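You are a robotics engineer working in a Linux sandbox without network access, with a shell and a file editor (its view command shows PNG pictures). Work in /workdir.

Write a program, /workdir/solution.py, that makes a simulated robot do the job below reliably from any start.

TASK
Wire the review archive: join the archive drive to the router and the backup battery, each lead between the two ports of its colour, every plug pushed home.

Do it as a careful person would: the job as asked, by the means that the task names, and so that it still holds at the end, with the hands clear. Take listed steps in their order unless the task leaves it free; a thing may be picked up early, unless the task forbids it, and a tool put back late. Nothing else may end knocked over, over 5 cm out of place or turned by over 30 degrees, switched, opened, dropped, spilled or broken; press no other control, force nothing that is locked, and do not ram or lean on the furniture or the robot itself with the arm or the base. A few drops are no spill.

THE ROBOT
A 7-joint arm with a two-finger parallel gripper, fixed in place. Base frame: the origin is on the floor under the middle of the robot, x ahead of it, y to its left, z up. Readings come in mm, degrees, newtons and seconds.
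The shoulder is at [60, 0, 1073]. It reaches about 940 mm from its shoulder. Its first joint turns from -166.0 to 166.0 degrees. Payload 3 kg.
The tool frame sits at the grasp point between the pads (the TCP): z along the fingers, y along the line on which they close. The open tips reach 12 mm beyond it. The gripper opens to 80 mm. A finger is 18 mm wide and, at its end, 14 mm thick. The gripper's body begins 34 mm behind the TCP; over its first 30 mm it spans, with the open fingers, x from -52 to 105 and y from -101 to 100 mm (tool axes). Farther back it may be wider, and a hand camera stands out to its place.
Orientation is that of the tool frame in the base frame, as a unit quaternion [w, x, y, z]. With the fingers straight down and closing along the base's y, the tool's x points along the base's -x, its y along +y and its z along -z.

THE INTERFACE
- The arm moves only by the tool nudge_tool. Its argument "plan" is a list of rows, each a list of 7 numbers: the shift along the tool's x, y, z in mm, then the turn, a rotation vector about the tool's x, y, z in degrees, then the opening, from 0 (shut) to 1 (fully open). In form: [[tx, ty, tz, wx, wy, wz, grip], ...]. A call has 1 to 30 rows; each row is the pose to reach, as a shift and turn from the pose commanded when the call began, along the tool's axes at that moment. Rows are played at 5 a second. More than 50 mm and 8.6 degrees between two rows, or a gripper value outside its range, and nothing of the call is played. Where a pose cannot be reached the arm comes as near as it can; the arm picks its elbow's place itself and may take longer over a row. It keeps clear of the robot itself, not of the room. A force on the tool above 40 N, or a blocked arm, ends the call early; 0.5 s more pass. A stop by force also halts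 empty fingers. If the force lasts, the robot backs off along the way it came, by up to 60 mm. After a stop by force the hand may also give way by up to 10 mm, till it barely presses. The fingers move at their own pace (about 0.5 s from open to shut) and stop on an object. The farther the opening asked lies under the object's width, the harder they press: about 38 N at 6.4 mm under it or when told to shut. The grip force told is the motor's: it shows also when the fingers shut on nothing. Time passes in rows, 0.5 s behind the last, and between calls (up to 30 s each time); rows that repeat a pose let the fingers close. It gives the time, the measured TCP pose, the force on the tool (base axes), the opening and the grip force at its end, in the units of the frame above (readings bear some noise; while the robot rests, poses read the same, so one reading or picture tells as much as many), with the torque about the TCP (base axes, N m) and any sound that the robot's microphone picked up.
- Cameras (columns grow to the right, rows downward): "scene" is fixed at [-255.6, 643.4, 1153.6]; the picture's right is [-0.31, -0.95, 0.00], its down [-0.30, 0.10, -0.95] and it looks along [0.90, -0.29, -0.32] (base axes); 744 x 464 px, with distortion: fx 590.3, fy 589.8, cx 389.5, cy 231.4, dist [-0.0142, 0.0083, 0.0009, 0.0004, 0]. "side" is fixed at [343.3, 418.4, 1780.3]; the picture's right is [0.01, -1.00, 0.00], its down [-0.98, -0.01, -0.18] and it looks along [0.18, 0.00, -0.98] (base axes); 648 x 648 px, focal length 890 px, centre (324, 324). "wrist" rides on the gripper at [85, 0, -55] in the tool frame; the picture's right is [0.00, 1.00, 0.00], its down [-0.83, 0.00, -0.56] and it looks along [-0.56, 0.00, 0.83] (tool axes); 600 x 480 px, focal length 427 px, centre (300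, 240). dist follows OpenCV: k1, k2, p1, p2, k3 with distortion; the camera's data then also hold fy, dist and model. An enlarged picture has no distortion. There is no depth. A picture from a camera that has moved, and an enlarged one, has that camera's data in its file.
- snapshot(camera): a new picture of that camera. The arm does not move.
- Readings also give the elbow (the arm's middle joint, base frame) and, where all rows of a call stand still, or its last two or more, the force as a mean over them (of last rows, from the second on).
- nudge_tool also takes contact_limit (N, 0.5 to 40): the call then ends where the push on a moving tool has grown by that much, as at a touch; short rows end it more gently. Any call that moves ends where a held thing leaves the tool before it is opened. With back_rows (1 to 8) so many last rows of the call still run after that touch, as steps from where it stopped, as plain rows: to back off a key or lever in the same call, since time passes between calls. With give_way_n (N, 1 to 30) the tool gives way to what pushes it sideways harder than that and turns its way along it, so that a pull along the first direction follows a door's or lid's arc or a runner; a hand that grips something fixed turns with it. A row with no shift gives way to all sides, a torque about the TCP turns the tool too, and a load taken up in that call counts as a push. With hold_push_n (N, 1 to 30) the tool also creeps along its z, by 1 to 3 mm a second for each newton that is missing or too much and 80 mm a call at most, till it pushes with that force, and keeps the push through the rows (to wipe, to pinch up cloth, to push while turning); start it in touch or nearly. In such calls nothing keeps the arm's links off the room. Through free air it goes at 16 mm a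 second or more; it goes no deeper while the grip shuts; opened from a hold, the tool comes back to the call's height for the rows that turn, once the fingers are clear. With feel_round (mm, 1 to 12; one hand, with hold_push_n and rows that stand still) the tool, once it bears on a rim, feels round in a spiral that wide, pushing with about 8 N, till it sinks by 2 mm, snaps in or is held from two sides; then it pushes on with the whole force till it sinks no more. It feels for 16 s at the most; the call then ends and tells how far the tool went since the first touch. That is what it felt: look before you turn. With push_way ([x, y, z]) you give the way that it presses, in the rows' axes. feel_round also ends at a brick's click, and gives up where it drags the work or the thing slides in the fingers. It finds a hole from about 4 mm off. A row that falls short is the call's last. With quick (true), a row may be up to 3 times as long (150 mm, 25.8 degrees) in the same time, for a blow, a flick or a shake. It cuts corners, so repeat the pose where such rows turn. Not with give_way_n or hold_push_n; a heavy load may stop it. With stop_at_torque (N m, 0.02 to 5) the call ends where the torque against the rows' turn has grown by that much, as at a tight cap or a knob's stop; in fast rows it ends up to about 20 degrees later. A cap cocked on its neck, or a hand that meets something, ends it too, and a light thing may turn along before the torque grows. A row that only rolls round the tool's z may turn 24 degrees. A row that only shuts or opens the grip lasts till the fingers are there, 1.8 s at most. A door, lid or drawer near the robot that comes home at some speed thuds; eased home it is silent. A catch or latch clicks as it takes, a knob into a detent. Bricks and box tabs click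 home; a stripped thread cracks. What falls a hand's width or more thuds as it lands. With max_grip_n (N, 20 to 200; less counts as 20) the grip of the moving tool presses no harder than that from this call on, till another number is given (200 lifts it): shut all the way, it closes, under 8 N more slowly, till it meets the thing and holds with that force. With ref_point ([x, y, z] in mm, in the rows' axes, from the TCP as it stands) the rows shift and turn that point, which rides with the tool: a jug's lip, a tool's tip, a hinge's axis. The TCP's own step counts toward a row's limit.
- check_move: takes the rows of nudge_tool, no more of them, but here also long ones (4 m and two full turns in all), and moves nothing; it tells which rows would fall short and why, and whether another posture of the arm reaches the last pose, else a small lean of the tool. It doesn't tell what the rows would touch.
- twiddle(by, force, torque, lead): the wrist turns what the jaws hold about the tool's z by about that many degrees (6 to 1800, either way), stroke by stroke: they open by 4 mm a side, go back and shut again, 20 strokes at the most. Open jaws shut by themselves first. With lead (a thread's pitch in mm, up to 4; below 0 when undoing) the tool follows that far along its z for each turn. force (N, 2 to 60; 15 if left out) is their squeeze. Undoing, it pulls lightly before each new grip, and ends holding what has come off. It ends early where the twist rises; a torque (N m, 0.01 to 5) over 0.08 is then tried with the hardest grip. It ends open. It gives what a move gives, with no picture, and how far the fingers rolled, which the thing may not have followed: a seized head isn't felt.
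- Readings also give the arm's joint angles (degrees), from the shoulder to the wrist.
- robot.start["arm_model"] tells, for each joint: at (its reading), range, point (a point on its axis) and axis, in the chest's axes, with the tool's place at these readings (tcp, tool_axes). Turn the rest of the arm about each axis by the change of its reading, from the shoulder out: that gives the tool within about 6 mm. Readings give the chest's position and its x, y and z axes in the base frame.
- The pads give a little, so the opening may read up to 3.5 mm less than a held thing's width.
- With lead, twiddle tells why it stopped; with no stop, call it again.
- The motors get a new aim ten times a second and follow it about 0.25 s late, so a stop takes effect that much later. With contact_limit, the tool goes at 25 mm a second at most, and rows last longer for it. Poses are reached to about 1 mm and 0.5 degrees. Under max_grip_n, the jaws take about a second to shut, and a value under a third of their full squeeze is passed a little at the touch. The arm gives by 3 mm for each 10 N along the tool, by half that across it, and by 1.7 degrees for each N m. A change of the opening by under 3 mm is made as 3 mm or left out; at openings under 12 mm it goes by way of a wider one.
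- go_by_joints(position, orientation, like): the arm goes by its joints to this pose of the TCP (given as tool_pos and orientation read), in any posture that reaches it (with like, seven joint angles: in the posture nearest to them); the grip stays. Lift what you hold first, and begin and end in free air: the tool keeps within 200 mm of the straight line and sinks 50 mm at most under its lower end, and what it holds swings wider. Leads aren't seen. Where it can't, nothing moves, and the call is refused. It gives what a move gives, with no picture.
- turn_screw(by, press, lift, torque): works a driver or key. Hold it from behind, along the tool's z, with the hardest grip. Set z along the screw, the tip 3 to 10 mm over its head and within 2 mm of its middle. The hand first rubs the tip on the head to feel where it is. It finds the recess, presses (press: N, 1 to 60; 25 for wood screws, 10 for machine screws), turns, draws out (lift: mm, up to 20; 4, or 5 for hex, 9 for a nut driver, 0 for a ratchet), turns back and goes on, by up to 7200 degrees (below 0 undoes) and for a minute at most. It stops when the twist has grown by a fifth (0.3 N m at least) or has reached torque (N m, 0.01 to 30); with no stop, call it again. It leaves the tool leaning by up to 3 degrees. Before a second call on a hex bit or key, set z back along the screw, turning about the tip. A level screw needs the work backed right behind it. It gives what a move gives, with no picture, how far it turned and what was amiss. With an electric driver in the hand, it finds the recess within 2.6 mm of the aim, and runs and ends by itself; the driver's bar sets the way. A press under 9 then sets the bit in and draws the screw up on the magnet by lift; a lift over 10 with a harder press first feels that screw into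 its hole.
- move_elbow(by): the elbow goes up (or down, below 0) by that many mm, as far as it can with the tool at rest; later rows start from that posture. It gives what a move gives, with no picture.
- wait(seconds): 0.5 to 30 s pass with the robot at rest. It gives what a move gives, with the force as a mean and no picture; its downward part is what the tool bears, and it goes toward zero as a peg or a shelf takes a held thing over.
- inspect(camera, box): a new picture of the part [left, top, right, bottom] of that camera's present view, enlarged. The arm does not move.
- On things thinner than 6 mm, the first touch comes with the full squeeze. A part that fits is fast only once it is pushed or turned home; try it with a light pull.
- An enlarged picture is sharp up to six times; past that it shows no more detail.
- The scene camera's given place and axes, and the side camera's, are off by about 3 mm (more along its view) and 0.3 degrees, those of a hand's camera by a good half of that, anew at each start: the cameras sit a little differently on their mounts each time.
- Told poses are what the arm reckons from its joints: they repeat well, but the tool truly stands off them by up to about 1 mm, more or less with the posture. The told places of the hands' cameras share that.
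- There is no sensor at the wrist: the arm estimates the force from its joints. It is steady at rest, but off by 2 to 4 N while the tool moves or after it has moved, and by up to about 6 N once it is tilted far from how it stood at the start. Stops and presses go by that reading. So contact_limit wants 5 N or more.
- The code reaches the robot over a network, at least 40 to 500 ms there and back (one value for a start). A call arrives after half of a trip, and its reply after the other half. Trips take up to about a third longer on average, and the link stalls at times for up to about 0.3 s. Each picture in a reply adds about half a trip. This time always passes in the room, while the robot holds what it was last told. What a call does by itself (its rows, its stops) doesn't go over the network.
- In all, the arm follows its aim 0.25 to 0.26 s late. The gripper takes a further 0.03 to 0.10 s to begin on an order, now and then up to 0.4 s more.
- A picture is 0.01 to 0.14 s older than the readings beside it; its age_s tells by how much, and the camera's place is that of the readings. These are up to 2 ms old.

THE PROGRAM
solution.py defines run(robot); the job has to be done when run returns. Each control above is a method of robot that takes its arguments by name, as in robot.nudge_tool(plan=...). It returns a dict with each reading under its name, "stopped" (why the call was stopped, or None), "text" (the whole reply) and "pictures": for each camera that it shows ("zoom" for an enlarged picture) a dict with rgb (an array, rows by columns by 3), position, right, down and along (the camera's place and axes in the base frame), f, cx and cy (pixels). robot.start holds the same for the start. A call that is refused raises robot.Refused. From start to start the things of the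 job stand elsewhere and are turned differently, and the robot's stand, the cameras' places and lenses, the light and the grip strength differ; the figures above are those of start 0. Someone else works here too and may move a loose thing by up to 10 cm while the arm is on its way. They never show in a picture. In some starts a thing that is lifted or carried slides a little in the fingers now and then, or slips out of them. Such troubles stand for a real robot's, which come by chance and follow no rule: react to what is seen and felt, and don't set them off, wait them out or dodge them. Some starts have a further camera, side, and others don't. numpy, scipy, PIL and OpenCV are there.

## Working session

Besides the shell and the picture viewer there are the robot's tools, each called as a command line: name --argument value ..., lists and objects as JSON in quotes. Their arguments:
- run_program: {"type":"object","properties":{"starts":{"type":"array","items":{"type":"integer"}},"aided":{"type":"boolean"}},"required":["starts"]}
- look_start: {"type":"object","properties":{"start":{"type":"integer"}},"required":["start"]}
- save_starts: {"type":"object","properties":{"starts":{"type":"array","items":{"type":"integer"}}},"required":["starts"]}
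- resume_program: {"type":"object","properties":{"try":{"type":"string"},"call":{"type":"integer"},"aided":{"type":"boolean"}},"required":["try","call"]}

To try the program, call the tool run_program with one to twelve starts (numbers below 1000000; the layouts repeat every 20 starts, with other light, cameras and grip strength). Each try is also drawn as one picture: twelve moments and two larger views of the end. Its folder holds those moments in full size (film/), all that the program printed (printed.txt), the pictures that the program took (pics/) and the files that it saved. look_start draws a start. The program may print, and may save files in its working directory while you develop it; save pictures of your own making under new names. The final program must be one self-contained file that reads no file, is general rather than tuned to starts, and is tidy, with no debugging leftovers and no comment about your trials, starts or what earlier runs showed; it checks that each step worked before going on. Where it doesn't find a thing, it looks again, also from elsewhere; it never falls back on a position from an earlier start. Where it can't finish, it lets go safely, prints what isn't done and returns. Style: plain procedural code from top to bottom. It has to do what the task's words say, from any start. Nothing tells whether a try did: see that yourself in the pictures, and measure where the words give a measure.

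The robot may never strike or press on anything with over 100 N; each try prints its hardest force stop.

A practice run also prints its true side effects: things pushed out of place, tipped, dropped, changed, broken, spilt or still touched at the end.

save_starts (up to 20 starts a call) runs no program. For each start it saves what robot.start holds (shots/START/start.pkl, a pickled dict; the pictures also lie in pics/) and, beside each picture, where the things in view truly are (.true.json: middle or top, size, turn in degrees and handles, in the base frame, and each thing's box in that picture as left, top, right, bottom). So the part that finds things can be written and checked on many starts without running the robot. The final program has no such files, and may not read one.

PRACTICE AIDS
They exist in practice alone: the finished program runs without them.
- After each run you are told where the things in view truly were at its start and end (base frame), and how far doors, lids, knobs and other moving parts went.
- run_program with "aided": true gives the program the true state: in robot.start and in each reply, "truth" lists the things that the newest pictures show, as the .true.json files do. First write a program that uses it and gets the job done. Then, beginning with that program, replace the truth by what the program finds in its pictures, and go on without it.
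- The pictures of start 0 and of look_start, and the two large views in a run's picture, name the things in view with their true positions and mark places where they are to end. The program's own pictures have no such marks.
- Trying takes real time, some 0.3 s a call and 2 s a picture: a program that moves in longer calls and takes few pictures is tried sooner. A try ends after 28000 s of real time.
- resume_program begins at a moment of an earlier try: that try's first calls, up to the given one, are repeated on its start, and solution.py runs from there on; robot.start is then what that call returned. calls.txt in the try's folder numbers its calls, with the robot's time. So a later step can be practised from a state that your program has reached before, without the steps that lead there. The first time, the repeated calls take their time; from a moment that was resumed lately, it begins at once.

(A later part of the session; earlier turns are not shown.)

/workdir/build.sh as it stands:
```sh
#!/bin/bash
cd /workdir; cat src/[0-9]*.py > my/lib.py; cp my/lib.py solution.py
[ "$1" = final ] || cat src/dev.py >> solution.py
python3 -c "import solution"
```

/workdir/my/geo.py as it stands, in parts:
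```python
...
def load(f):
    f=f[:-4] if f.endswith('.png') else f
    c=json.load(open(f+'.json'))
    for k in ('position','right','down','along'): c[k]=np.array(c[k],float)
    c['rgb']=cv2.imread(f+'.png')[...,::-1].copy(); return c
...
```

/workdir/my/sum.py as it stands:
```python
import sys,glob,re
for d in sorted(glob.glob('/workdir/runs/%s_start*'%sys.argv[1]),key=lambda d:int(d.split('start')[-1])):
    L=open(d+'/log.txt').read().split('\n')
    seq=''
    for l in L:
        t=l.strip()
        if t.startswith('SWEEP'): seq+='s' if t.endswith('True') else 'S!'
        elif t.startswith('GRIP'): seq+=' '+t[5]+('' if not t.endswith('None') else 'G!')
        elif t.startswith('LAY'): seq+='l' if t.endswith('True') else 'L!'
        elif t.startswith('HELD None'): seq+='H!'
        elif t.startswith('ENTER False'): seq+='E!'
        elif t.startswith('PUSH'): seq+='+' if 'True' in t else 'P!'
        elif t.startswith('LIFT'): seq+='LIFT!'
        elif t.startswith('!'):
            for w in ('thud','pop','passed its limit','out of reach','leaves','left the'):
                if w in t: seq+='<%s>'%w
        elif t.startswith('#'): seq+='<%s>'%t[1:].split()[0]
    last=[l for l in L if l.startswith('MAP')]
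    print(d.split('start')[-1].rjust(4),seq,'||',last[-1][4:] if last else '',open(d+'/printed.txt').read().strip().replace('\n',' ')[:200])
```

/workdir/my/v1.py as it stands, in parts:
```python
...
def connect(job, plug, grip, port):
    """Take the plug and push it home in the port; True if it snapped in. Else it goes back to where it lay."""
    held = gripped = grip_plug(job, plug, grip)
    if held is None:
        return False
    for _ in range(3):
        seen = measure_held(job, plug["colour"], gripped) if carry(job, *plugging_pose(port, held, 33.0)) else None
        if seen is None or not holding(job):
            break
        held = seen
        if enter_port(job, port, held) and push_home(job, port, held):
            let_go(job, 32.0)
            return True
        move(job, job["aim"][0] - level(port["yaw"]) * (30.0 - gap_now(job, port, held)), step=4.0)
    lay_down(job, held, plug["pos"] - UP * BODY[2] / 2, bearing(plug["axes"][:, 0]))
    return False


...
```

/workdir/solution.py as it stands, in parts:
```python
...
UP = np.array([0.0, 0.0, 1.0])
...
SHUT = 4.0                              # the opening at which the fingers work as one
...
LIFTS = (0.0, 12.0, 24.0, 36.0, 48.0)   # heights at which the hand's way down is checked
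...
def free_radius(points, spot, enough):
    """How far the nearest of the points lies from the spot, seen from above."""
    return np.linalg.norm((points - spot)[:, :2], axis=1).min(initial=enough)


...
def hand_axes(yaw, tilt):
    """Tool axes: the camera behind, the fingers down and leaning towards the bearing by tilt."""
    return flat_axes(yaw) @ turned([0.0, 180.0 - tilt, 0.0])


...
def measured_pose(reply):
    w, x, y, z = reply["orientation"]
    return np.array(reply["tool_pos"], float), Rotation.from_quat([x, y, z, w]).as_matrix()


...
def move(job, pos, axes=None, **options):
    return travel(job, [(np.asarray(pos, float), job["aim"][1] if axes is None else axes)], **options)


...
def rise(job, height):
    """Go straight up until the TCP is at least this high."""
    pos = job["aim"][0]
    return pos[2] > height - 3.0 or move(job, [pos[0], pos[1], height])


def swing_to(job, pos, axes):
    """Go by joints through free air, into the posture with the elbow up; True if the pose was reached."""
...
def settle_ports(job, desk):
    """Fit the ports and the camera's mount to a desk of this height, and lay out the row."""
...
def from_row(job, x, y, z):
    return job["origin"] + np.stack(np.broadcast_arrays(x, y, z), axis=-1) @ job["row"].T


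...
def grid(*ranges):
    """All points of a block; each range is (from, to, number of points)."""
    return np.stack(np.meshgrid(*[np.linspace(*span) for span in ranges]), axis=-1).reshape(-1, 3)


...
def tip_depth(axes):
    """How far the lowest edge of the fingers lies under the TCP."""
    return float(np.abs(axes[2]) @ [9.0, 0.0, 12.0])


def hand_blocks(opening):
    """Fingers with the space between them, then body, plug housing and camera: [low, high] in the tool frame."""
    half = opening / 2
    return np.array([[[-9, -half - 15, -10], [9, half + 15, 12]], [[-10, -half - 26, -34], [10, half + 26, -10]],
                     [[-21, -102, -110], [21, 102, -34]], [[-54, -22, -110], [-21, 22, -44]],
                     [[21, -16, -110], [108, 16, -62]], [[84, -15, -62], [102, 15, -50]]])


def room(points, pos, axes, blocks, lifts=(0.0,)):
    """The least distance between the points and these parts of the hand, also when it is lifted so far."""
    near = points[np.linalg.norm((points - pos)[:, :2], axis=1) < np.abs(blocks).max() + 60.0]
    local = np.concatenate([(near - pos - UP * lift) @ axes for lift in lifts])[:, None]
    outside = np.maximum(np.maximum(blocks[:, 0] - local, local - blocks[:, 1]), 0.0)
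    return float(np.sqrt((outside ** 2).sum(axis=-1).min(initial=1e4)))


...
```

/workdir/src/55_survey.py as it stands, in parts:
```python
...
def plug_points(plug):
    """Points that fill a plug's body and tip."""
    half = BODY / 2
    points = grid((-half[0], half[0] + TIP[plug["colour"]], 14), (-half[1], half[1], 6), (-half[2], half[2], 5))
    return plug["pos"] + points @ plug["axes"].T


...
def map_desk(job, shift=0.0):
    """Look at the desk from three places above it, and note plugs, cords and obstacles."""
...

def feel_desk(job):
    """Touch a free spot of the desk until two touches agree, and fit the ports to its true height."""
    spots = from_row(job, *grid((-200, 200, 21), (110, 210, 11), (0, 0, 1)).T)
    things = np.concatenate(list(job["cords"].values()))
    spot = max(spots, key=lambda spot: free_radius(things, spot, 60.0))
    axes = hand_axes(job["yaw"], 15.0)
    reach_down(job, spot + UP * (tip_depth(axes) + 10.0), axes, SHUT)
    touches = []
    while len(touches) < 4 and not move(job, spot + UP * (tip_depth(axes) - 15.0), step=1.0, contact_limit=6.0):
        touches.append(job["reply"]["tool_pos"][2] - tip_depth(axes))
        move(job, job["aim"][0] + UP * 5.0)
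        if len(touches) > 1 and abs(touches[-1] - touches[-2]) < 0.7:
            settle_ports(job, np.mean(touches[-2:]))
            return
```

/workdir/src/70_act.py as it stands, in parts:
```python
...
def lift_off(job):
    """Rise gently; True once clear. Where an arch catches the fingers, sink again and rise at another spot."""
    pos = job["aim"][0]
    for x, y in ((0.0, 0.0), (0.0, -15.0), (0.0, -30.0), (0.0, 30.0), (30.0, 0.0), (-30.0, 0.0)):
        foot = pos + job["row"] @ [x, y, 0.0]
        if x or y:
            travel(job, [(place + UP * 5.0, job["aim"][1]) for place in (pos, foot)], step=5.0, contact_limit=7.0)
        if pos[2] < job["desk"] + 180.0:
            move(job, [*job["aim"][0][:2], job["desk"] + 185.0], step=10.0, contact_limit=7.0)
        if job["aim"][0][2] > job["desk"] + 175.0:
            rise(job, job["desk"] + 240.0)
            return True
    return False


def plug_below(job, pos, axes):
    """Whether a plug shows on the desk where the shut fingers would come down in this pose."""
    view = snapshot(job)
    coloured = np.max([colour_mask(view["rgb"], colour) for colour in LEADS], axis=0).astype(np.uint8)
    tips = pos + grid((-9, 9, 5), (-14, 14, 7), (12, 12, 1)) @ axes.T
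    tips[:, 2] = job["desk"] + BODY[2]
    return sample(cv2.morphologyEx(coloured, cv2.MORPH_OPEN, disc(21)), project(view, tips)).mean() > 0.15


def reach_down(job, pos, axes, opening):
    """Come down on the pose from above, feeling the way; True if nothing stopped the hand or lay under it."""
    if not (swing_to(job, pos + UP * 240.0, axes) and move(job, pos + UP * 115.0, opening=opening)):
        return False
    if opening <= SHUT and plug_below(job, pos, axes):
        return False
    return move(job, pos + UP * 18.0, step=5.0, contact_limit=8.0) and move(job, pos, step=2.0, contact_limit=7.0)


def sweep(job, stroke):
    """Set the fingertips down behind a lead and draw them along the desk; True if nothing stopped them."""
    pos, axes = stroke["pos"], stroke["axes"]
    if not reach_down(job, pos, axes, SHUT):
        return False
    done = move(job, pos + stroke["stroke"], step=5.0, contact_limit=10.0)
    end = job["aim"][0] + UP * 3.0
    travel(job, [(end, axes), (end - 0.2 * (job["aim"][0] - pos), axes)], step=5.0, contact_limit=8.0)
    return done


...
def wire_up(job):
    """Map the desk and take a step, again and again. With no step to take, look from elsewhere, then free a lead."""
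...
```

View /workdir/runs/045_start9004/film.png

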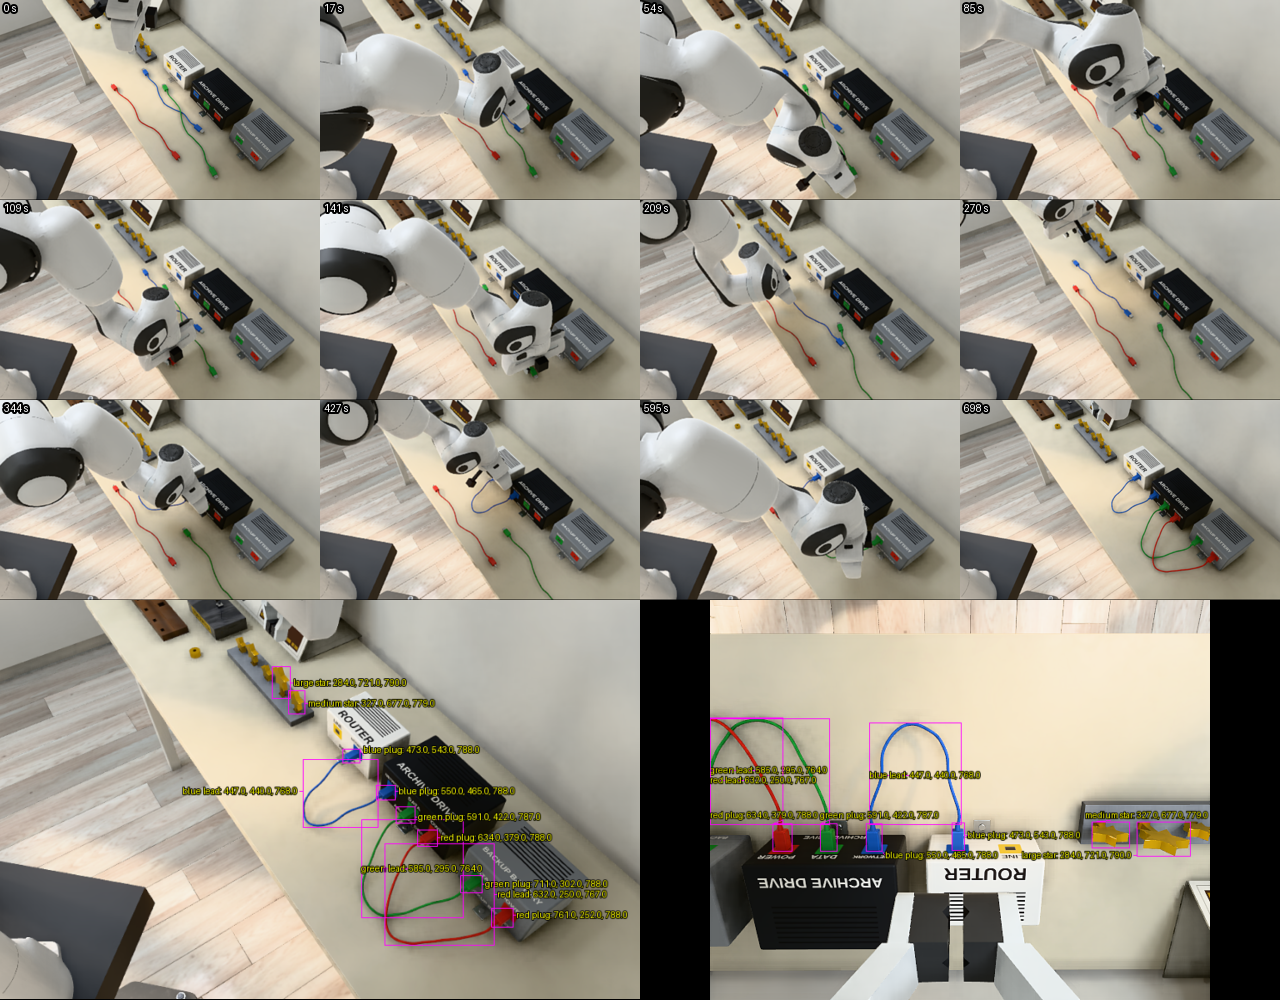

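```bash
cd /workdir && python3 - <<'E'
p='src/70_act.py';s=open(p).read()
a=s.index('def reach_down');b=s.index('def sweep(')
s=s[:a]+'''def hover(job, pos, axes, opening):
    """Bring the hand over the pose; True if it got there and, with the fingers shut, has no plug below them."""
    return (swing_to(job, pos + UP * 240.0, axes) and move(job, pos + UP * 115.0, opening=opening)
            and not (opening <= SHUT and plug_below(job, pos, axes)))


def sink(job, pos):
    """Come down on the place, feeling the way; True if nothing stopped the hand."""
    return move(job, pos + UP * 18.0, step=5.0, contact_limit=8.0) and move(job, pos, step=2.0, contact_limit=7.0)


def reach_down(job, pos, axes, opening):
    return hover(job, pos, axes, opening) and sink(job, pos)


'''+s[b:]
s=s.replace('''    rise(job, job["desk"] + 240.0)
    map_desk(job)
    feel_desk(job)
    wire_up(job)
''','''    for _ in range(3):
        rise(job, job["desk"] + 240.0)
        map_desk(job)
        if feel_desk(job):
            break
    wire_up(job)
''')
open(p,'w').write(s)
p='src/55_survey.py';s=open(p).read()
a=s.index('def feel_desk')
s=s[:a]+'''def feel_desk(job):
    """Touch a free spot of the desk, and fit the ports to its true height; True if two touches agreed."""
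    spots = from_row(job, *grid((-200, 200, 21), (110, 210, 11), (0, 0, 1)).T)
    things, axes = np.concatenate(list(job["cords"].values())), hand_axes(job["yaw"], 15.0)
    pos = max(spots, key=lambda spot: free_radius(things, spot, 60.0)) + UP * tip_depth(axes)
    if not hover(job, pos + UP * 10.0, axes, SHUT):
        return False
    sink(job, pos + UP * 10.0)
    touches = []
    while len(touches) < 4 and not move(job, pos - UP * 15.0, step=1.0, contact_limit=6.0):
        touches.append(job["reply"]["tool_pos"][2] - tip_depth(axes))
        move(job, job["aim"][0] + UP * 5.0)
        if len(touches) > 1 and abs(touches[-1] - touches[-2]) < 0.7:
            settle_ports(job, np.mean(touches[-2:]))
            return True
    return False
'''
open(p,'w').write(s)
E
./build.sh; cat >> solution.py <<'F'
def run(robot):
    job=_pk.load(open('/workdir/runs/037_start8004/map03.pkl','rb'));job.update({'robot':robot,'reply':robot.start,'aim':measured_pose(robot.start),'grip':0.05,'tries':Counter(),'misses':Counter(),'sounds':set()})
    map_desk(job)
    for plug in job['plugs'][::2]:
        for tilt in (8.0,26.0):
            out=[]
            for behind in (-22,-12,0,8,14,22):
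                axes=hand_axes(job['yaw'],tilt)
                pos=plug['pos']-behind*job['row'][:,1]+UP*(tip_depth(axes)-3.5)
                out.append((behind,'clear' if hover(job,pos,axes,SHUT) else 'PLUG','%.0f'%room(plug_points(plug),pos,axes,hand_blocks(SHUT)[:2],LIFTS)))
            print(plug['colour'],tilt,out)
F
```

```text
(no output)
```

resume_program --try "037_start8004" --call 80

```text
start 8004: the program ran to its end; ended at 321 s after 115 calls; force stops 0; side effects: none; picture: runs/046_start8004/film.png
truly, at the start (base frame, mm): blue lead middle [452.0, 460.0, 743.0]; blue plug middle [335.0, 584.0, 746.0], turned 41.0 degrees; blue plug middle [585.0, 354.0, 746.0], turned -127.0 degrees; green lead middle [542.0, 360.0, 744.0]; green plug middle [433.0, 516.0, 746.0], turned 35.0 degrees; green plug middle [650.0, 203.0, 746.0], turned -145.0 degrees; red lead middle [378.0, 359.0, 743.0]; red plug middle [231.0, 481.0, 746.0], turned 50.0 degrees; red plug middle [523.0, 236.0, 746.0], turned -130.0 degrees
truly, at the end (base frame, mm): blue lead middle [452.0, 460.0, 743.0]; blue plug middle [335.0, 584.0, 746.0], turned 41.0 degrees; blue plug middle [585.0, 354.0, 746.0], turned -127.0 degrees; green lead middle [542.0, 360.0, 744.0]; green plug middle [433.0, 516.0, 746.0], turned 35.0 degrees; green plug middle [650.0, 203.0, 746.0], turned -145.0 degrees; red lead middle [377.0, 344.0, 743.0]; red plug middle [240.0, 476.0, 746.0], turned 46.0 degrees; red plug middle [515.0, 213.0, 746.0], turned -133.0 degrees; medium star middle [328.0, 677.0, 779.0], turned -45.0 degrees; large star middle [284.0, 720.0, 790.0], turned -45.0 degrees; small star middle [237.0, 767.0, 770.0], turned -45.0 degrees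; star holder middle [237.0, 767.0, 748.0], turned -45.0 degrees; medium star middle [190.0, 814.0, 779.0], turned -45.0 degrees; small star middle [149.0, 856.0, 770.0], turned -45.0 degrees
blue 8.0 [(-22, 'clear', '2'), (-12, 'PLUG', '0'), (0, 'PLUG', '0'), (8, 'PLUG', '0'), (14, 'clear', '0'), (22, 'clear', '3')]
blue 26.0 [(-22, 'PLUG', '0'), (-12, 'PLUG', '0'), (0, 'PLUG', '0'), (8, 'clear', '0'), (14, 'clear', '0'), (22, 'clear', '3')]
green 8.0 [(-22, 'clear', '1'), (-12, 'PLUG', '0'), (0, 'PLUG', '0'), (8, 'PLUG', '0'), (14, 'clear', '0'), (22, 'clear', '2')]
green 26.0 [(-22, 'PLUG', '0'), (-12, 'PLUG', '0'), (0, 'PLUG', '0'), (8, 'clear', '0'), (14, 'clear', '0'), (22, 'clear', '3')]
red 8.0 [(-22, 'clear', '3'), (-12, 'PLUG', '0'), (0, 'PLUG', '0'), (8, 'PLUG', '0'), (14, 'clear', '0'), (22, 'clear', '5')]
red 26.0 [(-22, 'PLUG', '1'), (-12, 'PLUG', '0'), (0, 'PLUG', '0'), (8, 'clear', '0'), (14, 'clear', '0'), (22, 'clear', '5')]
```

```bash
cd /workdir && ./build.sh final && wc -l solution.py && awk 'length>120' solution.py | wc -l; python3 -m pyflakes solution.py 2>&1 | head; grep -n -i "open(\|pickle\|truth\|debug\|todo\|start [0-9]\|print(" solution.py
```

```text
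1208 solution.py
0
python3.13: No module named pyflakes
1186:            print("Not done: something holds the open hand back, so it is not clear of the desk.")
1199:        print("Not done: two ports of each colour were not found, so no lead is connected.")
1208:        print(f"Not done: the {colour} lead is not pushed home in both of its ports.")
```

```bash
cd /workdir && sed -i 's/project(view, tips)).mean() > 0.15/project(view, tips)).mean() > 0.05/' src/70_act.py && ./build.sh && grep -c "mean() > 0.05" solution.py
```

```text
1
```

run_program --starts '[9000,9013,9015,9019,9038,9023,9036,9012]'

```text
start 9000: the program ran to its end; ended at 651 s after 325 calls; force stops 0; side effects: none; picture: runs/047_start9000/film.png
truly, at the start (base frame, mm): blue lead middle [477.0, 531.0, 743.0]; blue plug middle [382.0, 676.0, 746.0], turned 34.0 degrees; blue plug middle [573.0, 388.0, 746.0], turned -146.0 degrees; green lead middle [688.0, 326.0, 743.0]; green plug middle [564.0, 472.0, 746.0], turned 40.0 degrees; green plug middle [809.0, 180.0, 746.0], turned -140.0 degrees; red lead middle [440.0, 383.0, 743.0]; red plug middle [300.0, 513.0, 746.0], turned 47.0 degrees; red plug middle [577.0, 251.0, 746.0], turned -133.0 degrees
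truly, at the end (base frame, mm): blue lead middle [446.0, 511.0, 770.0]; blue plug middle [473.0, 614.0, 788.0], turned -45.0 degrees; blue plug middle [550.0, 536.0, 788.0], turned -45.0 degrees; green lead middle [586.0, 364.0, 764.0]; green plug middle [591.0, 491.0, 787.0], turned -44.0 degrees; green plug middle [712.0, 372.0, 787.0], turned -45.0 degrees; red lead middle [631.0, 320.0, 766.0]; red plug middle [633.0, 449.0, 788.0], turned -45.0 degrees; red plug middle [761.0, 322.0, 787.0], turned -45.0 degrees; medium star middle [328.0, 747.0, 779.0], turned -45.0 degrees; large star middle [284.0, 791.0, 790.0], turned -45.0 degrees

start 9013: the program ran to its end; ended at 798 s after 386 calls; force stops 0; side effects: none; picture: runs/047_start9013/film.png
truly, at the start (base frame, mm): blue lead middle [716.0, 9.0, 743.0]; blue plug middle [712.0, 182.0, 746.0], turned 1.0 degrees; blue plug middle [721.0, -163.0, 746.0], turned -179.0 degrees; green lead middle [684.0, -216.0, 743.0]; green plug middle [654.0, -28.0, 746.0], turned 9.0 degrees; green plug middle [712.0, -404.0, 746.0], turned -171.0 degrees; red lead middle [633.0, 67.0, 743.0]; red plug middle [680.0, 251.0, 746.0], turned -15.0 degrees; red plug middle [582.0, -117.0, 746.0], turned 165.0 degrees
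truly, at the end (base frame, mm): blue lead middle [676.0, 95.0, 771.0]; blue plug middle [767.0, 150.0, 788.0], turned -90.0 degrees; blue plug middle [768.0, 40.0, 788.0], turned -90.0 degrees; green lead middle [673.0, -106.0, 764.0]; green plug middle [766.0, -20.0, 788.0], turned -90.0 degrees; green plug middle [766.0, -190.0, 788.0], turned -90.0 degrees; red lead middle [673.0, -170.0, 767.0]; red plug middle [765.0, -80.0, 788.0], turned -90.0 degrees; red plug middle [767.0, -260.0, 788.0], turned -90.0 degrees; medium star middle [760.0, 347.0, 779.0], turned -90.0 degrees; large star middle [760.0, 409.0, 790.0], turned -90.0 degrees

start 9015: the program ran to its end; ended at 859 s after 374 calls; force stops 0; side effects: none; picture: runs/047_start9015/film.png
truly, at the start (base frame, mm): blue lead middle [495.0, 523.0, 743.0]; blue plug middle [364.0, 635.0, 746.0], turned 50.0 degrees; blue plug middle [627.0, 412.0, 746.0], turned -130.0 degrees; green lead middle [604.0, 345.0, 743.0]; green plug middle [443.0, 447.0, 746.0], turned 57.0 degrees; green plug middle [763.0, 241.0, 746.0], turned -123.0 degrees; red lead middle [489.0, 344.0, 743.0]; red plug middle [352.0, 477.0, 746.0], turned 45.0 degrees; red plug middle [623.0, 208.0, 746.0], turned -135.0 degrees; medium star middle [292.0, 783.0, 779.0], turned -45.0 degrees
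truly, at the end (base frame, mm): blue lead middle [411.0, 546.0, 769.0]; blue plug middle [437.0, 649.0, 787.0], turned -45.0 degrees; blue plug middle [515.0, 572.0, 788.0], turned -45.0 degrees; green lead middle [551.0, 400.0, 764.0]; green plug middle [555.0, 527.0, 787.0], turned -44.0 degrees; green plug middle [676.0, 408.0, 788.0], turned -45.0 degrees; red lead middle [595.0, 356.0, 767.0]; red plug middle [599.0, 485.0, 788.0], turned -45.0 degrees; red plug middle [725.0, 358.0, 788.0], turned -46.0 degrees; medium star middle [292.0, 783.0, 779.0], turned -45.0 degrees; large star middle [248.0, 827.0, 790.0], turned -45.0 degrees

start 9019: the program ran to its end; ended at 691 s after 344 calls; force stops 0; side effects: none; picture: runs/047_start9019/film.png
truly, at the start (base frame, mm): blue lead middle [412.0, 473.0, 743.0]; blue plug middle [290.0, 594.0, 746.0], turned 45.0 degrees; blue plug middle [536.0, 353.0, 746.0], turned -135.0 degrees; green lead middle [446.0, 385.0, 743.0]; green plug middle [293.0, 499.0, 746.0], turned 53.0 degrees; green plug middle [596.0, 268.0, 746.0], turned -127.0 degrees; red lead middle [287.0, 402.0, 743.0]; red plug middle [156.0, 541.0, 746.0], turned 43.0 degrees; red plug middle [415.0, 261.0, 746.0], turned -137.0 degrees; medium star middle [186.0, 747.0, 779.0], turned -45.0 degrees; large star middle [142.0, 791.0, 790.0], turned -45.0 degrees; small star middle [96.0, 838.0, 770.0], turned -45.0 degrees; star holder middle [96.0, 838.0, 748.0], turned -45.0 degrees; medium star middle [49.0, 885.0, 779.0], turned -45.0 degrees
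truly, at the end (base frame, mm): blue lead middle [305.0, 510.0, 769.0]; blue plug middle [331.0, 613.0, 788.0], turned -45.0 degrees; blue plug middle [409.0, 536.0, 788.0], turned -45.0 degrees; green lead middle [445.0, 364.0, 763.0]; green plug middle [450.0, 492.0, 787.0], turned -44.0 degrees; green plug middle [570.0, 371.0, 787.0], turned -45.0 degrees; red lead middle [489.0, 320.0, 766.0]; red plug middle [493.0, 450.0, 787.0], turned -45.0 degrees; red plug middle [619.0, 322.0, 787.0], turned -45.0 degrees; medium star middle [186.0, 747.0, 779.0], turned -45.0 degrees; large star middle [142.0, 791.0, 790.0], turned -45.0 degrees

start 9038: the program ran to its end; ended at 764 s after 400 calls; force stops 0; side effects: none; picture: runs/047_start9038/film.png
truly, at the start (base frame, mm): blue lead middle [415.0, 563.0, 743.0]; blue plug middle [287.0, 679.0, 746.0], turned 48.0 degrees; blue plug middle [545.0, 449.0, 746.0], turned -132.0 degrees; green lead middle [506.0, 368.0, 743.0]; green plug middle [336.0, 455.0, 746.0], turned 62.0 degrees; green plug middle [674.0, 278.0, 746.0], turned -118.0 degrees; red lead middle [435.0, 438.0, 743.0]; red plug middle [264.0, 523.0, 746.0], turned 63.0 degrees; red plug middle [604.0, 349.0, 746.0], turned -117.0 degrees
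truly, at the end (base frame, mm): blue lead middle [305.0, 580.0, 771.0]; blue plug middle [331.0, 684.0, 788.0], turned -45.0 degrees; blue plug middle [409.0, 606.0, 788.0], turned -44.0 degrees; green lead middle [445.0, 436.0, 764.0]; green plug middle [450.0, 563.0, 788.0], turned -45.0 degrees; green plug middle [570.0, 443.0, 788.0], turned -45.0 degrees; red lead middle [490.0, 391.0, 766.0]; red plug middle [493.0, 521.0, 788.0], turned -45.0 degrees; red plug middle [620.0, 393.0, 787.0], turned -45.0 degrees; medium star middle [186.0, 818.0, 779.0], turned -45.0 degrees; large star middle [142.0, 862.0, 790.0], turned -45.0 degrees

start 9023: the program ran to its end; ended at 748 s after 377 calls; force stops 0; side effects: none; picture: runs/047_start9023/film.png
truly, at the start (base frame, mm): blue lead middle [454.0, 547.0, 743.0]; blue plug middle [347.0, 683.0, 746.0], turned 39.0 degrees; blue plug middle [563.0, 414.0, 746.0], turned -141.0 degrees; green lead middle [595.0, 437.0, 743.0]; green plug middle [450.0, 561.0, 746.0], turned 49.0 degrees; green plug middle [738.0, 312.0, 746.0], turned -131.0 degrees; red lead middle [491.0, 389.0, 743.0]; red plug middle [382.0, 545.0, 746.0], turned 34.0 degrees; red plug middle [598.0, 230.0, 746.0], turned -146.0 degrees
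truly, at the end (base frame, mm): blue lead middle [411.0, 546.0, 769.0]; blue plug middle [437.0, 650.0, 788.0], turned -45.0 degrees; blue plug middle [515.0, 571.0, 788.0], turned -45.0 degrees; green lead middle [551.0, 401.0, 764.0]; green plug middle [556.0, 528.0, 788.0], turned -45.0 degrees; green plug middle [676.0, 408.0, 788.0], turned -45.0 degrees; red lead middle [596.0, 356.0, 766.0]; red plug middle [598.0, 485.0, 787.0], turned -45.0 degrees; red plug middle [726.0, 358.0, 788.0], turned -45.0 degrees; medium star middle [292.0, 783.0, 779.0], turned -45.0 degrees; large star middle [248.0, 827.0, 790.0], turned -45.0 degrees

start 9036: the program ran to its end; ended at 864 s after 380 calls; force stops 0; side effects: none; picture: runs/047_start9036/film.png
truly, at the start (base frame, mm): blue lead middle [318.0, 485.0, 743.0]; blue plug middle [186.0, 595.0, 746.0], turned 51.0 degrees; blue plug middle [452.0, 376.0, 746.0], turned -129.0 degrees; green lead middle [515.0, 300.0, 743.0]; green plug middle [369.0, 421.0, 746.0], turned 44.0 degrees; green plug middle [677.0, 202.0, 746.0], turned -117.0 degrees; red lead middle [387.0, 322.0, 743.0]; red plug middle [240.0, 444.0, 746.0], turned 50.0 degrees; red plug middle [533.0, 199.0, 746.0], turned -130.0 degrees
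truly, at the end (base frame, mm): blue lead middle [270.0, 475.0, 769.0]; blue plug middle [296.0, 579.0, 788.0], turned -45.0 degrees; blue plug middle [374.0, 501.0, 788.0], turned -45.0 degrees; green lead middle [410.0, 330.0, 764.0]; green plug middle [415.0, 457.0, 788.0], turned -45.0 degrees; green plug middle [535.0, 337.0, 788.0], turned -45.0 degrees; red lead middle [454.0, 285.0, 766.0]; red plug middle [457.0, 414.0, 788.0], turned -45.0 degrees; red plug middle [584.0, 287.0, 788.0], turned -45.0 degrees; medium star middle [151.0, 712.0, 779.0], turned -45.0 degrees; large star middle [107.0, 756.0, 790.0], turned -45.0 degrees

start 9012: the program ran to its end; ended at 682 s after 346 calls; force stops 0; side effects: none; picture: runs/047_start9012/film.png
truly, at the start (base frame, mm): blue lead middle [451.0, 471.0, 743.0]; blue plug middle [331.0, 596.0, 746.0], turned 44.0 degrees; blue plug middle [572.0, 348.0, 746.0], turned -136.0 degrees; green lead middle [591.0, 276.0, 743.0]; green plug middle [430.0, 378.0, 746.0], turned 57.0 degrees; green plug middle [750.0, 171.0, 746.0], turned -123.0 degrees; red lead middle [485.0, 268.0, 743.0]; red plug middle [367.0, 418.0, 746.0], turned 38.0 degrees; red plug middle [601.0, 117.0, 746.0], turned -142.0 degrees
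truly, at the end (base frame, mm): blue lead middle [446.0, 440.0, 769.0]; blue plug middle [472.0, 543.0, 788.0], turned -45.0 degrees; blue plug middle [550.0, 465.0, 788.0], turned -45.0 degrees; green lead middle [585.0, 294.0, 764.0]; green plug middle [591.0, 421.0, 787.0], turned -44.0 degrees; green plug middle [711.0, 301.0, 787.0], turned -45.0 degrees; red lead middle [630.0, 250.0, 766.0]; red plug middle [633.0, 379.0, 788.0], turned -45.0 degrees; red plug middle [760.0, 251.0, 787.0], turned -45.0 degrees; medium star middle [327.0, 677.0, 779.0], turned -45.0 degrees; large star middle [284.0, 721.0, 790.0], turned -45.0 degrees
```

```bash
cd /workdir && python3 my/sum.py 047; grep -H "200.0 \|BELOW" runs/047_*/log.txt | cut -c1-120; grep -H "^     !" runs/047_*/log.txt | grep -v "snap" | awk -F't=' '{split($2,a," "); if (a[1]>100) print}' | cut -c1-170; ./build.sh final
```

```text
9000  rls bls b+ b+ g+ g+ r+ r+ || 12 t=651  | in: b-0.2 b0.8 g1.6 r1.2 g-0.6 r0.3 
9012  rls gls bl b+ b+ g+ g+ r+ r+ || 13 t=681  | in: b-1.2 b0.7 g1.2 r1.5 g3.5 r2.3 
9013 s rl rls bls b+ b+ g+s g+ r+ r+ || 15 t=798  | in: b1.2 b1.1 g1.1 r2.1 g2.3 r0.6 
9015  rl rls gls bls b+ b+ g+ g+ r+ r+ || 15 t=858  | in: b1.6 b1.5 g2.2 r0.7 g1.0 r1.0 
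9019 s gls bls b+ b+ g+ g+ r+ r+ || 13 t=691  | in: b-3.4 b1.1 g1.0 r0.7 g1.5 r1.6 
9023  rls gls bls b+ b+ g+ g+ r+ r+ || 14 t=748  | in: b-1.6 b1.0 g1.1 r1.2 g-2.2 r0.9 
9036  rl rls blss b+ b+ g+s g+ r+ r+ || 15 t=864  | in: b0.1 b1.1 g0.9 r1.8 g1.2 r2.1 
9038 s rl rlsss bls b+ b+ g+ g+ r+ r+ || 16 t=764  | in: b1.4 b1.5 g0.7 r0.7 g0.3 r0.5 
```

```bash
cd /workdir && cmp solution.py my/lib.py && md5sum solution.py && python3 -c "
S=[310200,128341,774562,56783,902124,463905,231686,687447,15228,549009,820790,394571,166352,738133,609914,45695,971476,283257,517038,852819]
import glob
used={int(d.split('start')[-1]) for d in glob.glob('runs/*_start*')}
print(sorted(s%20 for s in S), used&set(S))"
```

```text
558a37ec466914bb909d3e9101d3f597  solution.py
[0, 1, 2, 3, 4, 5, 6, 7, 8, 9, 10, 11, 12, 13, 14, 15, 16, 17, 18, 19] set()
```

run_program --starts '[310200,128341,774562,56783,902124,463905,231686,687447,15228,549009]'

```text
start 310200: the program ran to its end; ended at 621 s after 323 calls; force stops 0; side effects: none; picture: runs/048_start310200/film.png
truly, at the start (base frame, mm): blue lead middle [477.0, 531.0, 743.0]; blue plug middle [382.0, 676.0, 746.0], turned 34.0 degrees; blue plug middle [573.0, 388.0, 746.0], turned -146.0 degrees; green lead middle [688.0, 327.0, 743.0]; green plug middle [564.0, 472.0, 746.0], turned 40.0 degrees; green plug middle [809.0, 180.0, 746.0], turned -140.0 degrees; red lead middle [440.0, 383.0, 743.0]; red plug middle [300.0, 513.0, 746.0], turned 47.0 degrees; red plug middle [577.0, 251.0, 746.0], turned -133.0 degrees; medium star middle [327.0, 747.0, 779.0], turned -45.0 degrees; large star middle [284.0, 791.0, 790.0], turned -45.0 degrees
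truly, at the end (base frame, mm): blue lead middle [446.0, 510.0, 771.0]; blue plug middle [472.0, 613.0, 788.0], turned -45.0 degrees; blue plug middle [550.0, 536.0, 788.0], turned -45.0 degrees; green lead middle [586.0, 365.0, 764.0]; green plug middle [591.0, 492.0, 788.0], turned -45.0 degrees; green plug middle [712.0, 372.0, 788.0], turned -45.0 degrees; red lead middle [631.0, 320.0, 766.0]; red plug middle [633.0, 450.0, 788.0], turned -45.0 degrees; red plug middle [761.0, 323.0, 788.0], turned -45.0 degrees; medium star middle [327.0, 747.0, 779.0], turned -45.0 degrees; large star middle [284.0, 791.0, 790.0], turned -45.0 degrees

start 128341: the program ran to its end; ended at 602 s after 317 calls; force stops 0; side effects: none; picture: runs/048_start128341/film.png
truly, at the start (base frame, mm): blue lead middle [454.0, 488.0, 743.0]; blue plug middle [347.0, 623.0, 746.0], turned 39.0 degrees; blue plug middle [562.0, 353.0, 746.0], turned -141.0 degrees; green lead middle [498.0, 366.0, 743.0]; green plug middle [352.0, 489.0, 746.0], turned 49.0 degrees; green plug middle [641.0, 240.0, 746.0], turned -131.0 degrees; red lead middle [347.0, 388.0, 743.0]; red plug middle [215.0, 526.0, 746.0], turned 43.0 degrees; red plug middle [476.0, 247.0, 746.0], turned -137.0 degrees
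truly, at the end (base frame, mm): blue lead middle [411.0, 474.0, 772.0]; blue plug middle [437.0, 578.0, 788.0], turned -45.0 degrees; blue plug middle [515.0, 501.0, 788.0], turned -45.0 degrees; green lead middle [551.0, 330.0, 765.0]; green plug middle [556.0, 457.0, 788.0], turned -45.0 degrees; green plug middle [677.0, 337.0, 788.0], turned -45.0 degrees; red lead middle [596.0, 285.0, 766.0]; red plug middle [599.0, 414.0, 788.0], turned -45.0 degrees; red plug middle [726.0, 287.0, 788.0], turned -45.0 degrees; medium star middle [292.0, 712.0, 779.0], turned -45.0 degrees; large star middle [248.0, 756.0, 790.0], turned -45.0 degrees

start 774562: the program ran to its end; ended at 780 s after 336 calls; force stops 0; side effects: none; picture: runs/048_start774562/film.png
truly, at the start (base frame, mm): blue lead middle [273.0, 490.0, 743.0]; blue plug middle [134.0, 593.0, 746.0], turned 54.0 degrees; blue plug middle [412.0, 388.0, 747.0], turned -126.0 degrees; green lead middle [411.0, 358.0, 743.0]; green plug middle [300.0, 513.0, 746.0], turned 35.0 degrees; green plug middle [519.0, 201.0, 746.0], turned -145.0 degrees; red lead middle [228.0, 346.0, 743.0]; red plug middle [87.0, 475.0, 746.0], turned 47.0 degrees; red plug middle [366.0, 215.0, 746.0], turned -133.0 degrees
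truly, at the end (base frame, mm): blue lead middle [269.0, 475.0, 769.0]; blue plug middle [296.0, 579.0, 787.0], turned -45.0 degrees; blue plug middle [373.0, 500.0, 788.0], turned -46.0 degrees; green lead middle [409.0, 330.0, 765.0]; green plug middle [414.0, 457.0, 788.0], turned -45.0 degrees; green plug middle [535.0, 336.0, 788.0], turned -45.0 degrees; red lead middle [454.0, 285.0, 766.0]; red plug middle [457.0, 414.0, 788.0], turned -45.0 degrees; red plug middle [584.0, 287.0, 788.0], turned -45.0 degrees; medium star middle [151.0, 712.0, 779.0], turned -45.0 degrees; large star middle [107.0, 756.0, 790.0], turned -45.0 degrees

start 56783: the program ran to its end; ended at 723 s after 360 calls; force stops 0; side effects: none; picture: runs/048_start56783/film.png
truly, at the start (base frame, mm): blue lead middle [454.0, 547.0, 743.0]; blue plug middle [348.0, 683.0, 746.0], turned 39.0 degrees; blue plug middle [563.0, 414.0, 746.0], turned -141.0 degrees; green lead middle [596.0, 437.0, 743.0]; green plug middle [451.0, 561.0, 746.0], turned 49.0 degrees; green plug middle [739.0, 312.0, 746.0], turned -131.0 degrees; red lead middle [492.0, 389.0, 743.0]; red plug middle [383.0, 545.0, 746.0], turned 34.0 degrees; red plug middle [598.0, 230.0, 746.0], turned -146.0 degrees
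truly, at the end (base frame, mm): blue lead middle [411.0, 546.0, 769.0]; blue plug middle [437.0, 649.0, 788.0], turned -45.0 degrees; blue plug middle [515.0, 571.0, 788.0], turned -45.0 degrees; green lead middle [550.0, 401.0, 764.0]; green plug middle [556.0, 528.0, 788.0], turned -45.0 degrees; green plug middle [676.0, 407.0, 787.0], turned -45.0 degrees; red lead middle [596.0, 356.0, 766.0]; red plug middle [599.0, 485.0, 788.0], turned -45.0 degrees; red plug middle [726.0, 358.0, 788.0], turned -45.0 degrees; medium star middle [292.0, 783.0, 779.0], turned -45.0 degrees; large star middle [248.0, 827.0, 790.0], turned -45.0 degrees

start 902124: the program ran to its end; ended at 675 s after 349 calls; force stops 0; side effects: none; picture: runs/048_start902124/film.png
truly, at the start (base frame, mm): blue lead middle [452.0, 460.0, 743.0]; blue plug middle [335.0, 584.0, 746.0], turned 41.0 degrees; blue plug middle [585.0, 354.0, 746.0], turned -127.0 degrees; green lead middle [542.0, 360.0, 744.0]; green plug middle [433.0, 516.0, 746.0], turned 35.0 degrees; green plug middle [650.0, 203.0, 746.0], turned -145.0 degrees; red lead middle [378.0, 359.0, 743.0]; red plug middle [231.0, 481.0, 746.0], turned 50.0 degrees; red plug middle [523.0, 236.0, 746.0], turned -130.0 degrees
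truly, at the end (base frame, mm): blue lead middle [446.0, 440.0, 769.0]; blue plug middle [473.0, 543.0, 788.0], turned -45.0 degrees; blue plug middle [550.0, 465.0, 788.0], turned -45.0 degrees; green lead middle [586.0, 294.0, 764.0]; green plug middle [592.0, 421.0, 788.0], turned -44.0 degrees; green plug middle [712.0, 301.0, 787.0], turned -46.0 degrees; red lead middle [631.0, 249.0, 766.0]; red plug middle [633.0, 378.0, 788.0], turned -45.0 degrees; red plug middle [761.0, 252.0, 787.0], turned -45.0 degrees; medium star middle [328.0, 677.0, 779.0], turned -45.0 degrees; large star middle [284.0, 720.0, 790.0], turned -45.0 degrees

start 463905: the program ran to its end; ended at 607 s after 311 calls; force stops 0; side effects: none; picture: runs/048_start463905/film.png
truly, at the start (base frame, mm): blue lead middle [470.0, 457.0, 743.0]; blue plug middle [323.0, 547.0, 746.0], turned 59.0 degrees; blue plug middle [618.0, 368.0, 746.0], turned -121.0 degrees; green lead middle [576.0, 291.0, 743.0]; green plug middle [451.0, 435.0, 746.0], turned 41.0 degrees; green plug middle [699.0, 146.0, 746.0], turned -139.0 degrees; red lead middle [403.0, 425.0, 743.0]; red plug middle [261.0, 553.0, 746.0], turned 47.0 degrees; red plug middle [542.0, 295.0, 746.0], turned -133.0 degrees
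truly, at the end (base frame, mm): blue lead middle [481.0, 475.0, 770.0]; blue plug middle [508.0, 579.0, 788.0], turned -45.0 degrees; blue plug middle [585.0, 500.0, 788.0], turned -45.0 degrees; green lead middle [621.0, 329.0, 764.0]; green plug middle [627.0, 457.0, 788.0], turned -44.0 degrees; green plug middle [746.0, 336.0, 788.0], turned -45.0 degrees; red lead middle [666.0, 285.0, 766.0]; red plug middle [669.0, 414.0, 788.0], turned -46.0 degrees; red plug middle [796.0, 287.0, 787.0], turned -45.0 degrees; medium star middle [363.0, 712.0, 779.0], turned -45.0 degrees

start 231686: the program ran to its end; ended at 832 s after 422 calls; force stops 0; side effects: none; picture: runs/048_start231686/film.png
truly, at the start (base frame, mm): blue lead middle [463.0, 519.0, 743.0]; blue plug middle [330.0, 628.0, 746.0], turned 54.0 degrees; blue plug middle [584.0, 396.0, 746.0], turned -139.0 degrees; green lead middle [635.0, 398.0, 743.0]; green plug middle [514.0, 546.0, 746.0], turned 39.0 degrees; green plug middle [753.0, 249.0, 746.0], turned -141.0 degrees; red lead middle [400.0, 452.0, 743.0]; red plug middle [255.0, 575.0, 746.0], turned 49.0 degrees; red plug middle [543.0, 325.0, 746.0], turned -131.0 degrees; medium star middle [328.0, 747.0, 779.0], turned -45.0 degrees; large star middle [284.0, 791.0, 790.0], turned -45.0 degrees
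truly, at the end (base frame, mm): blue lead middle [446.0, 510.0, 772.0]; blue plug middle [472.0, 613.0, 789.0], turned -45.0 degrees; blue plug middle [550.0, 536.0, 788.0], turned -45.0 degrees; green lead middle [586.0, 364.0, 764.0]; green plug middle [591.0, 492.0, 788.0], turned -44.0 degrees; green plug middle [712.0, 372.0, 787.0], turned -45.0 degrees; red lead middle [631.0, 320.0, 766.0]; red plug middle [634.0, 449.0, 788.0], turned -45.0 degrees; red plug middle [761.0, 322.0, 787.0], turned -45.0 degrees; medium star middle [328.0, 747.0, 779.0], turned -45.0 degrees; large star middle [284.0, 791.0, 790.0], turned -45.0 degrees

start 687447: the program ran to its end; ended at 661 s after 344 calls; force stops 0; side effects: none; picture: runs/048_start687447/film.png
truly, at the start (base frame, mm): blue lead middle [451.0, 328.0, 743.0]; blue plug middle [331.0, 452.0, 746.0], turned 44.0 degrees; blue plug middle [572.0, 205.0, 746.0], turned -136.0 degrees; green lead middle [562.0, 165.0, 743.0]; green plug middle [414.0, 285.0, 746.0], turned 51.0 degrees; green plug middle [709.0, 44.0, 746.0], turned -129.0 degrees; red lead middle [403.0, 210.0, 743.0]; red plug middle [289.0, 362.0, 746.0], turned 36.0 degrees; red plug middle [515.0, 55.0, 746.0], turned -144.0 degrees
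truly, at the end (base frame, mm): blue lead middle [376.0, 368.0, 769.0]; blue plug middle [402.0, 472.0, 788.0], turned -44.0 degrees; blue plug middle [480.0, 395.0, 788.0], turned -45.0 degrees; green lead middle [515.0, 224.0, 764.0]; green plug middle [521.0, 351.0, 788.0], turned -45.0 degrees; green plug middle [641.0, 231.0, 787.0], turned -45.0 degrees; red lead middle [560.0, 179.0, 766.0]; red plug middle [563.0, 308.0, 788.0], turned -45.0 degrees; red plug middle [690.0, 181.0, 788.0], turned -45.0 degrees; medium star middle [257.0, 606.0, 779.0], turned -45.0 degrees; large star middle [213.0, 650.0, 790.0], turned -45.0 degrees

start 15228: the program ran to its end; ended at 704 s after 333 calls; force stops 0; side effects: none; picture: runs/048_start15228/film.png
truly, at the start (base frame, mm): blue lead middle [334.0, 440.0, 743.0]; blue plug middle [221.0, 570.0, 746.0], turned 41.0 degrees; blue plug middle [448.0, 311.0, 746.0], turned -139.0 degrees; green lead middle [461.0, 255.0, 743.0]; green plug middle [312.0, 373.0, 746.0], turned 51.0 degrees; green plug middle [609.0, 135.0, 746.0], turned -129.0 degrees; red lead middle [406.0, 224.0, 743.0]; red plug middle [250.0, 334.0, 746.0], turned 54.0 degrees; red plug middle [560.0, 111.0, 746.0], turned -126.0 degrees
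truly, at the end (base frame, mm): blue lead middle [305.0, 439.0, 770.0]; blue plug middle [331.0, 543.0, 788.0], turned -45.0 degrees; blue plug middle [408.0, 465.0, 788.0], turned -45.0 degrees; green lead middle [445.0, 294.0, 764.0]; green plug middle [450.0, 421.0, 788.0], turned -45.0 degrees; green plug middle [570.0, 301.0, 788.0], turned -45.0 degrees; red lead middle [489.0, 250.0, 766.0]; red plug middle [493.0, 379.0, 788.0], turned -45.0 degrees; red plug middle [619.0, 251.0, 787.0], turned -46.0 degrees; medium star middle [186.0, 677.0, 779.0], turned -45.0 degrees; large star middle [142.0, 721.0, 790.0], turned -45.0 degrees

start 549009: the program ran to its end; ended at 649 s after 334 calls; force stops 0; side effects: none; picture: runs/048_start549009/film.png
truly, at the start (base frame, mm): blue lead middle [553.0, 418.0, 743.0]; blue plug middle [430.0, 537.0, 746.0], turned 46.0 degrees; blue plug middle [682.0, 303.0, 746.0], turned -132.0 degrees; green lead middle [548.0, 325.0, 743.0]; green plug middle [384.0, 422.0, 746.0], turned 59.0 degrees; green plug middle [711.0, 226.0, 746.0], turned -121.0 degrees; red lead middle [456.0, 498.0, 744.0]; red plug middle [288.0, 587.0, 746.0], turned 57.0 degrees; red plug middle [628.0, 416.0, 746.0], turned -115.0 degrees; medium star middle [328.0, 747.0, 779.0], turned -45.0 degrees; large star middle [284.0, 791.0, 790.0], turned -45.0 degrees
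truly, at the end (base frame, mm): blue lead middle [447.0, 510.0, 769.0]; blue plug middle [472.0, 614.0, 788.0], turned -45.0 degrees; blue plug middle [551.0, 536.0, 788.0], turned -45.0 degrees; green lead middle [586.0, 365.0, 764.0]; green plug middle [591.0, 492.0, 788.0], turned -45.0 degrees; green plug middle [712.0, 372.0, 787.0], turned -45.0 degrees; red lead middle [631.0, 320.0, 766.0]; red plug middle [633.0, 449.0, 788.0], turned -45.0 degrees; red plug middle [761.0, 322.0, 788.0], turned -45.0 degrees; medium star middle [328.0, 747.0, 779.0], turned -45.0 degrees; large star middle [284.0, 791.0, 790.0], turned -45.0 degrees
```

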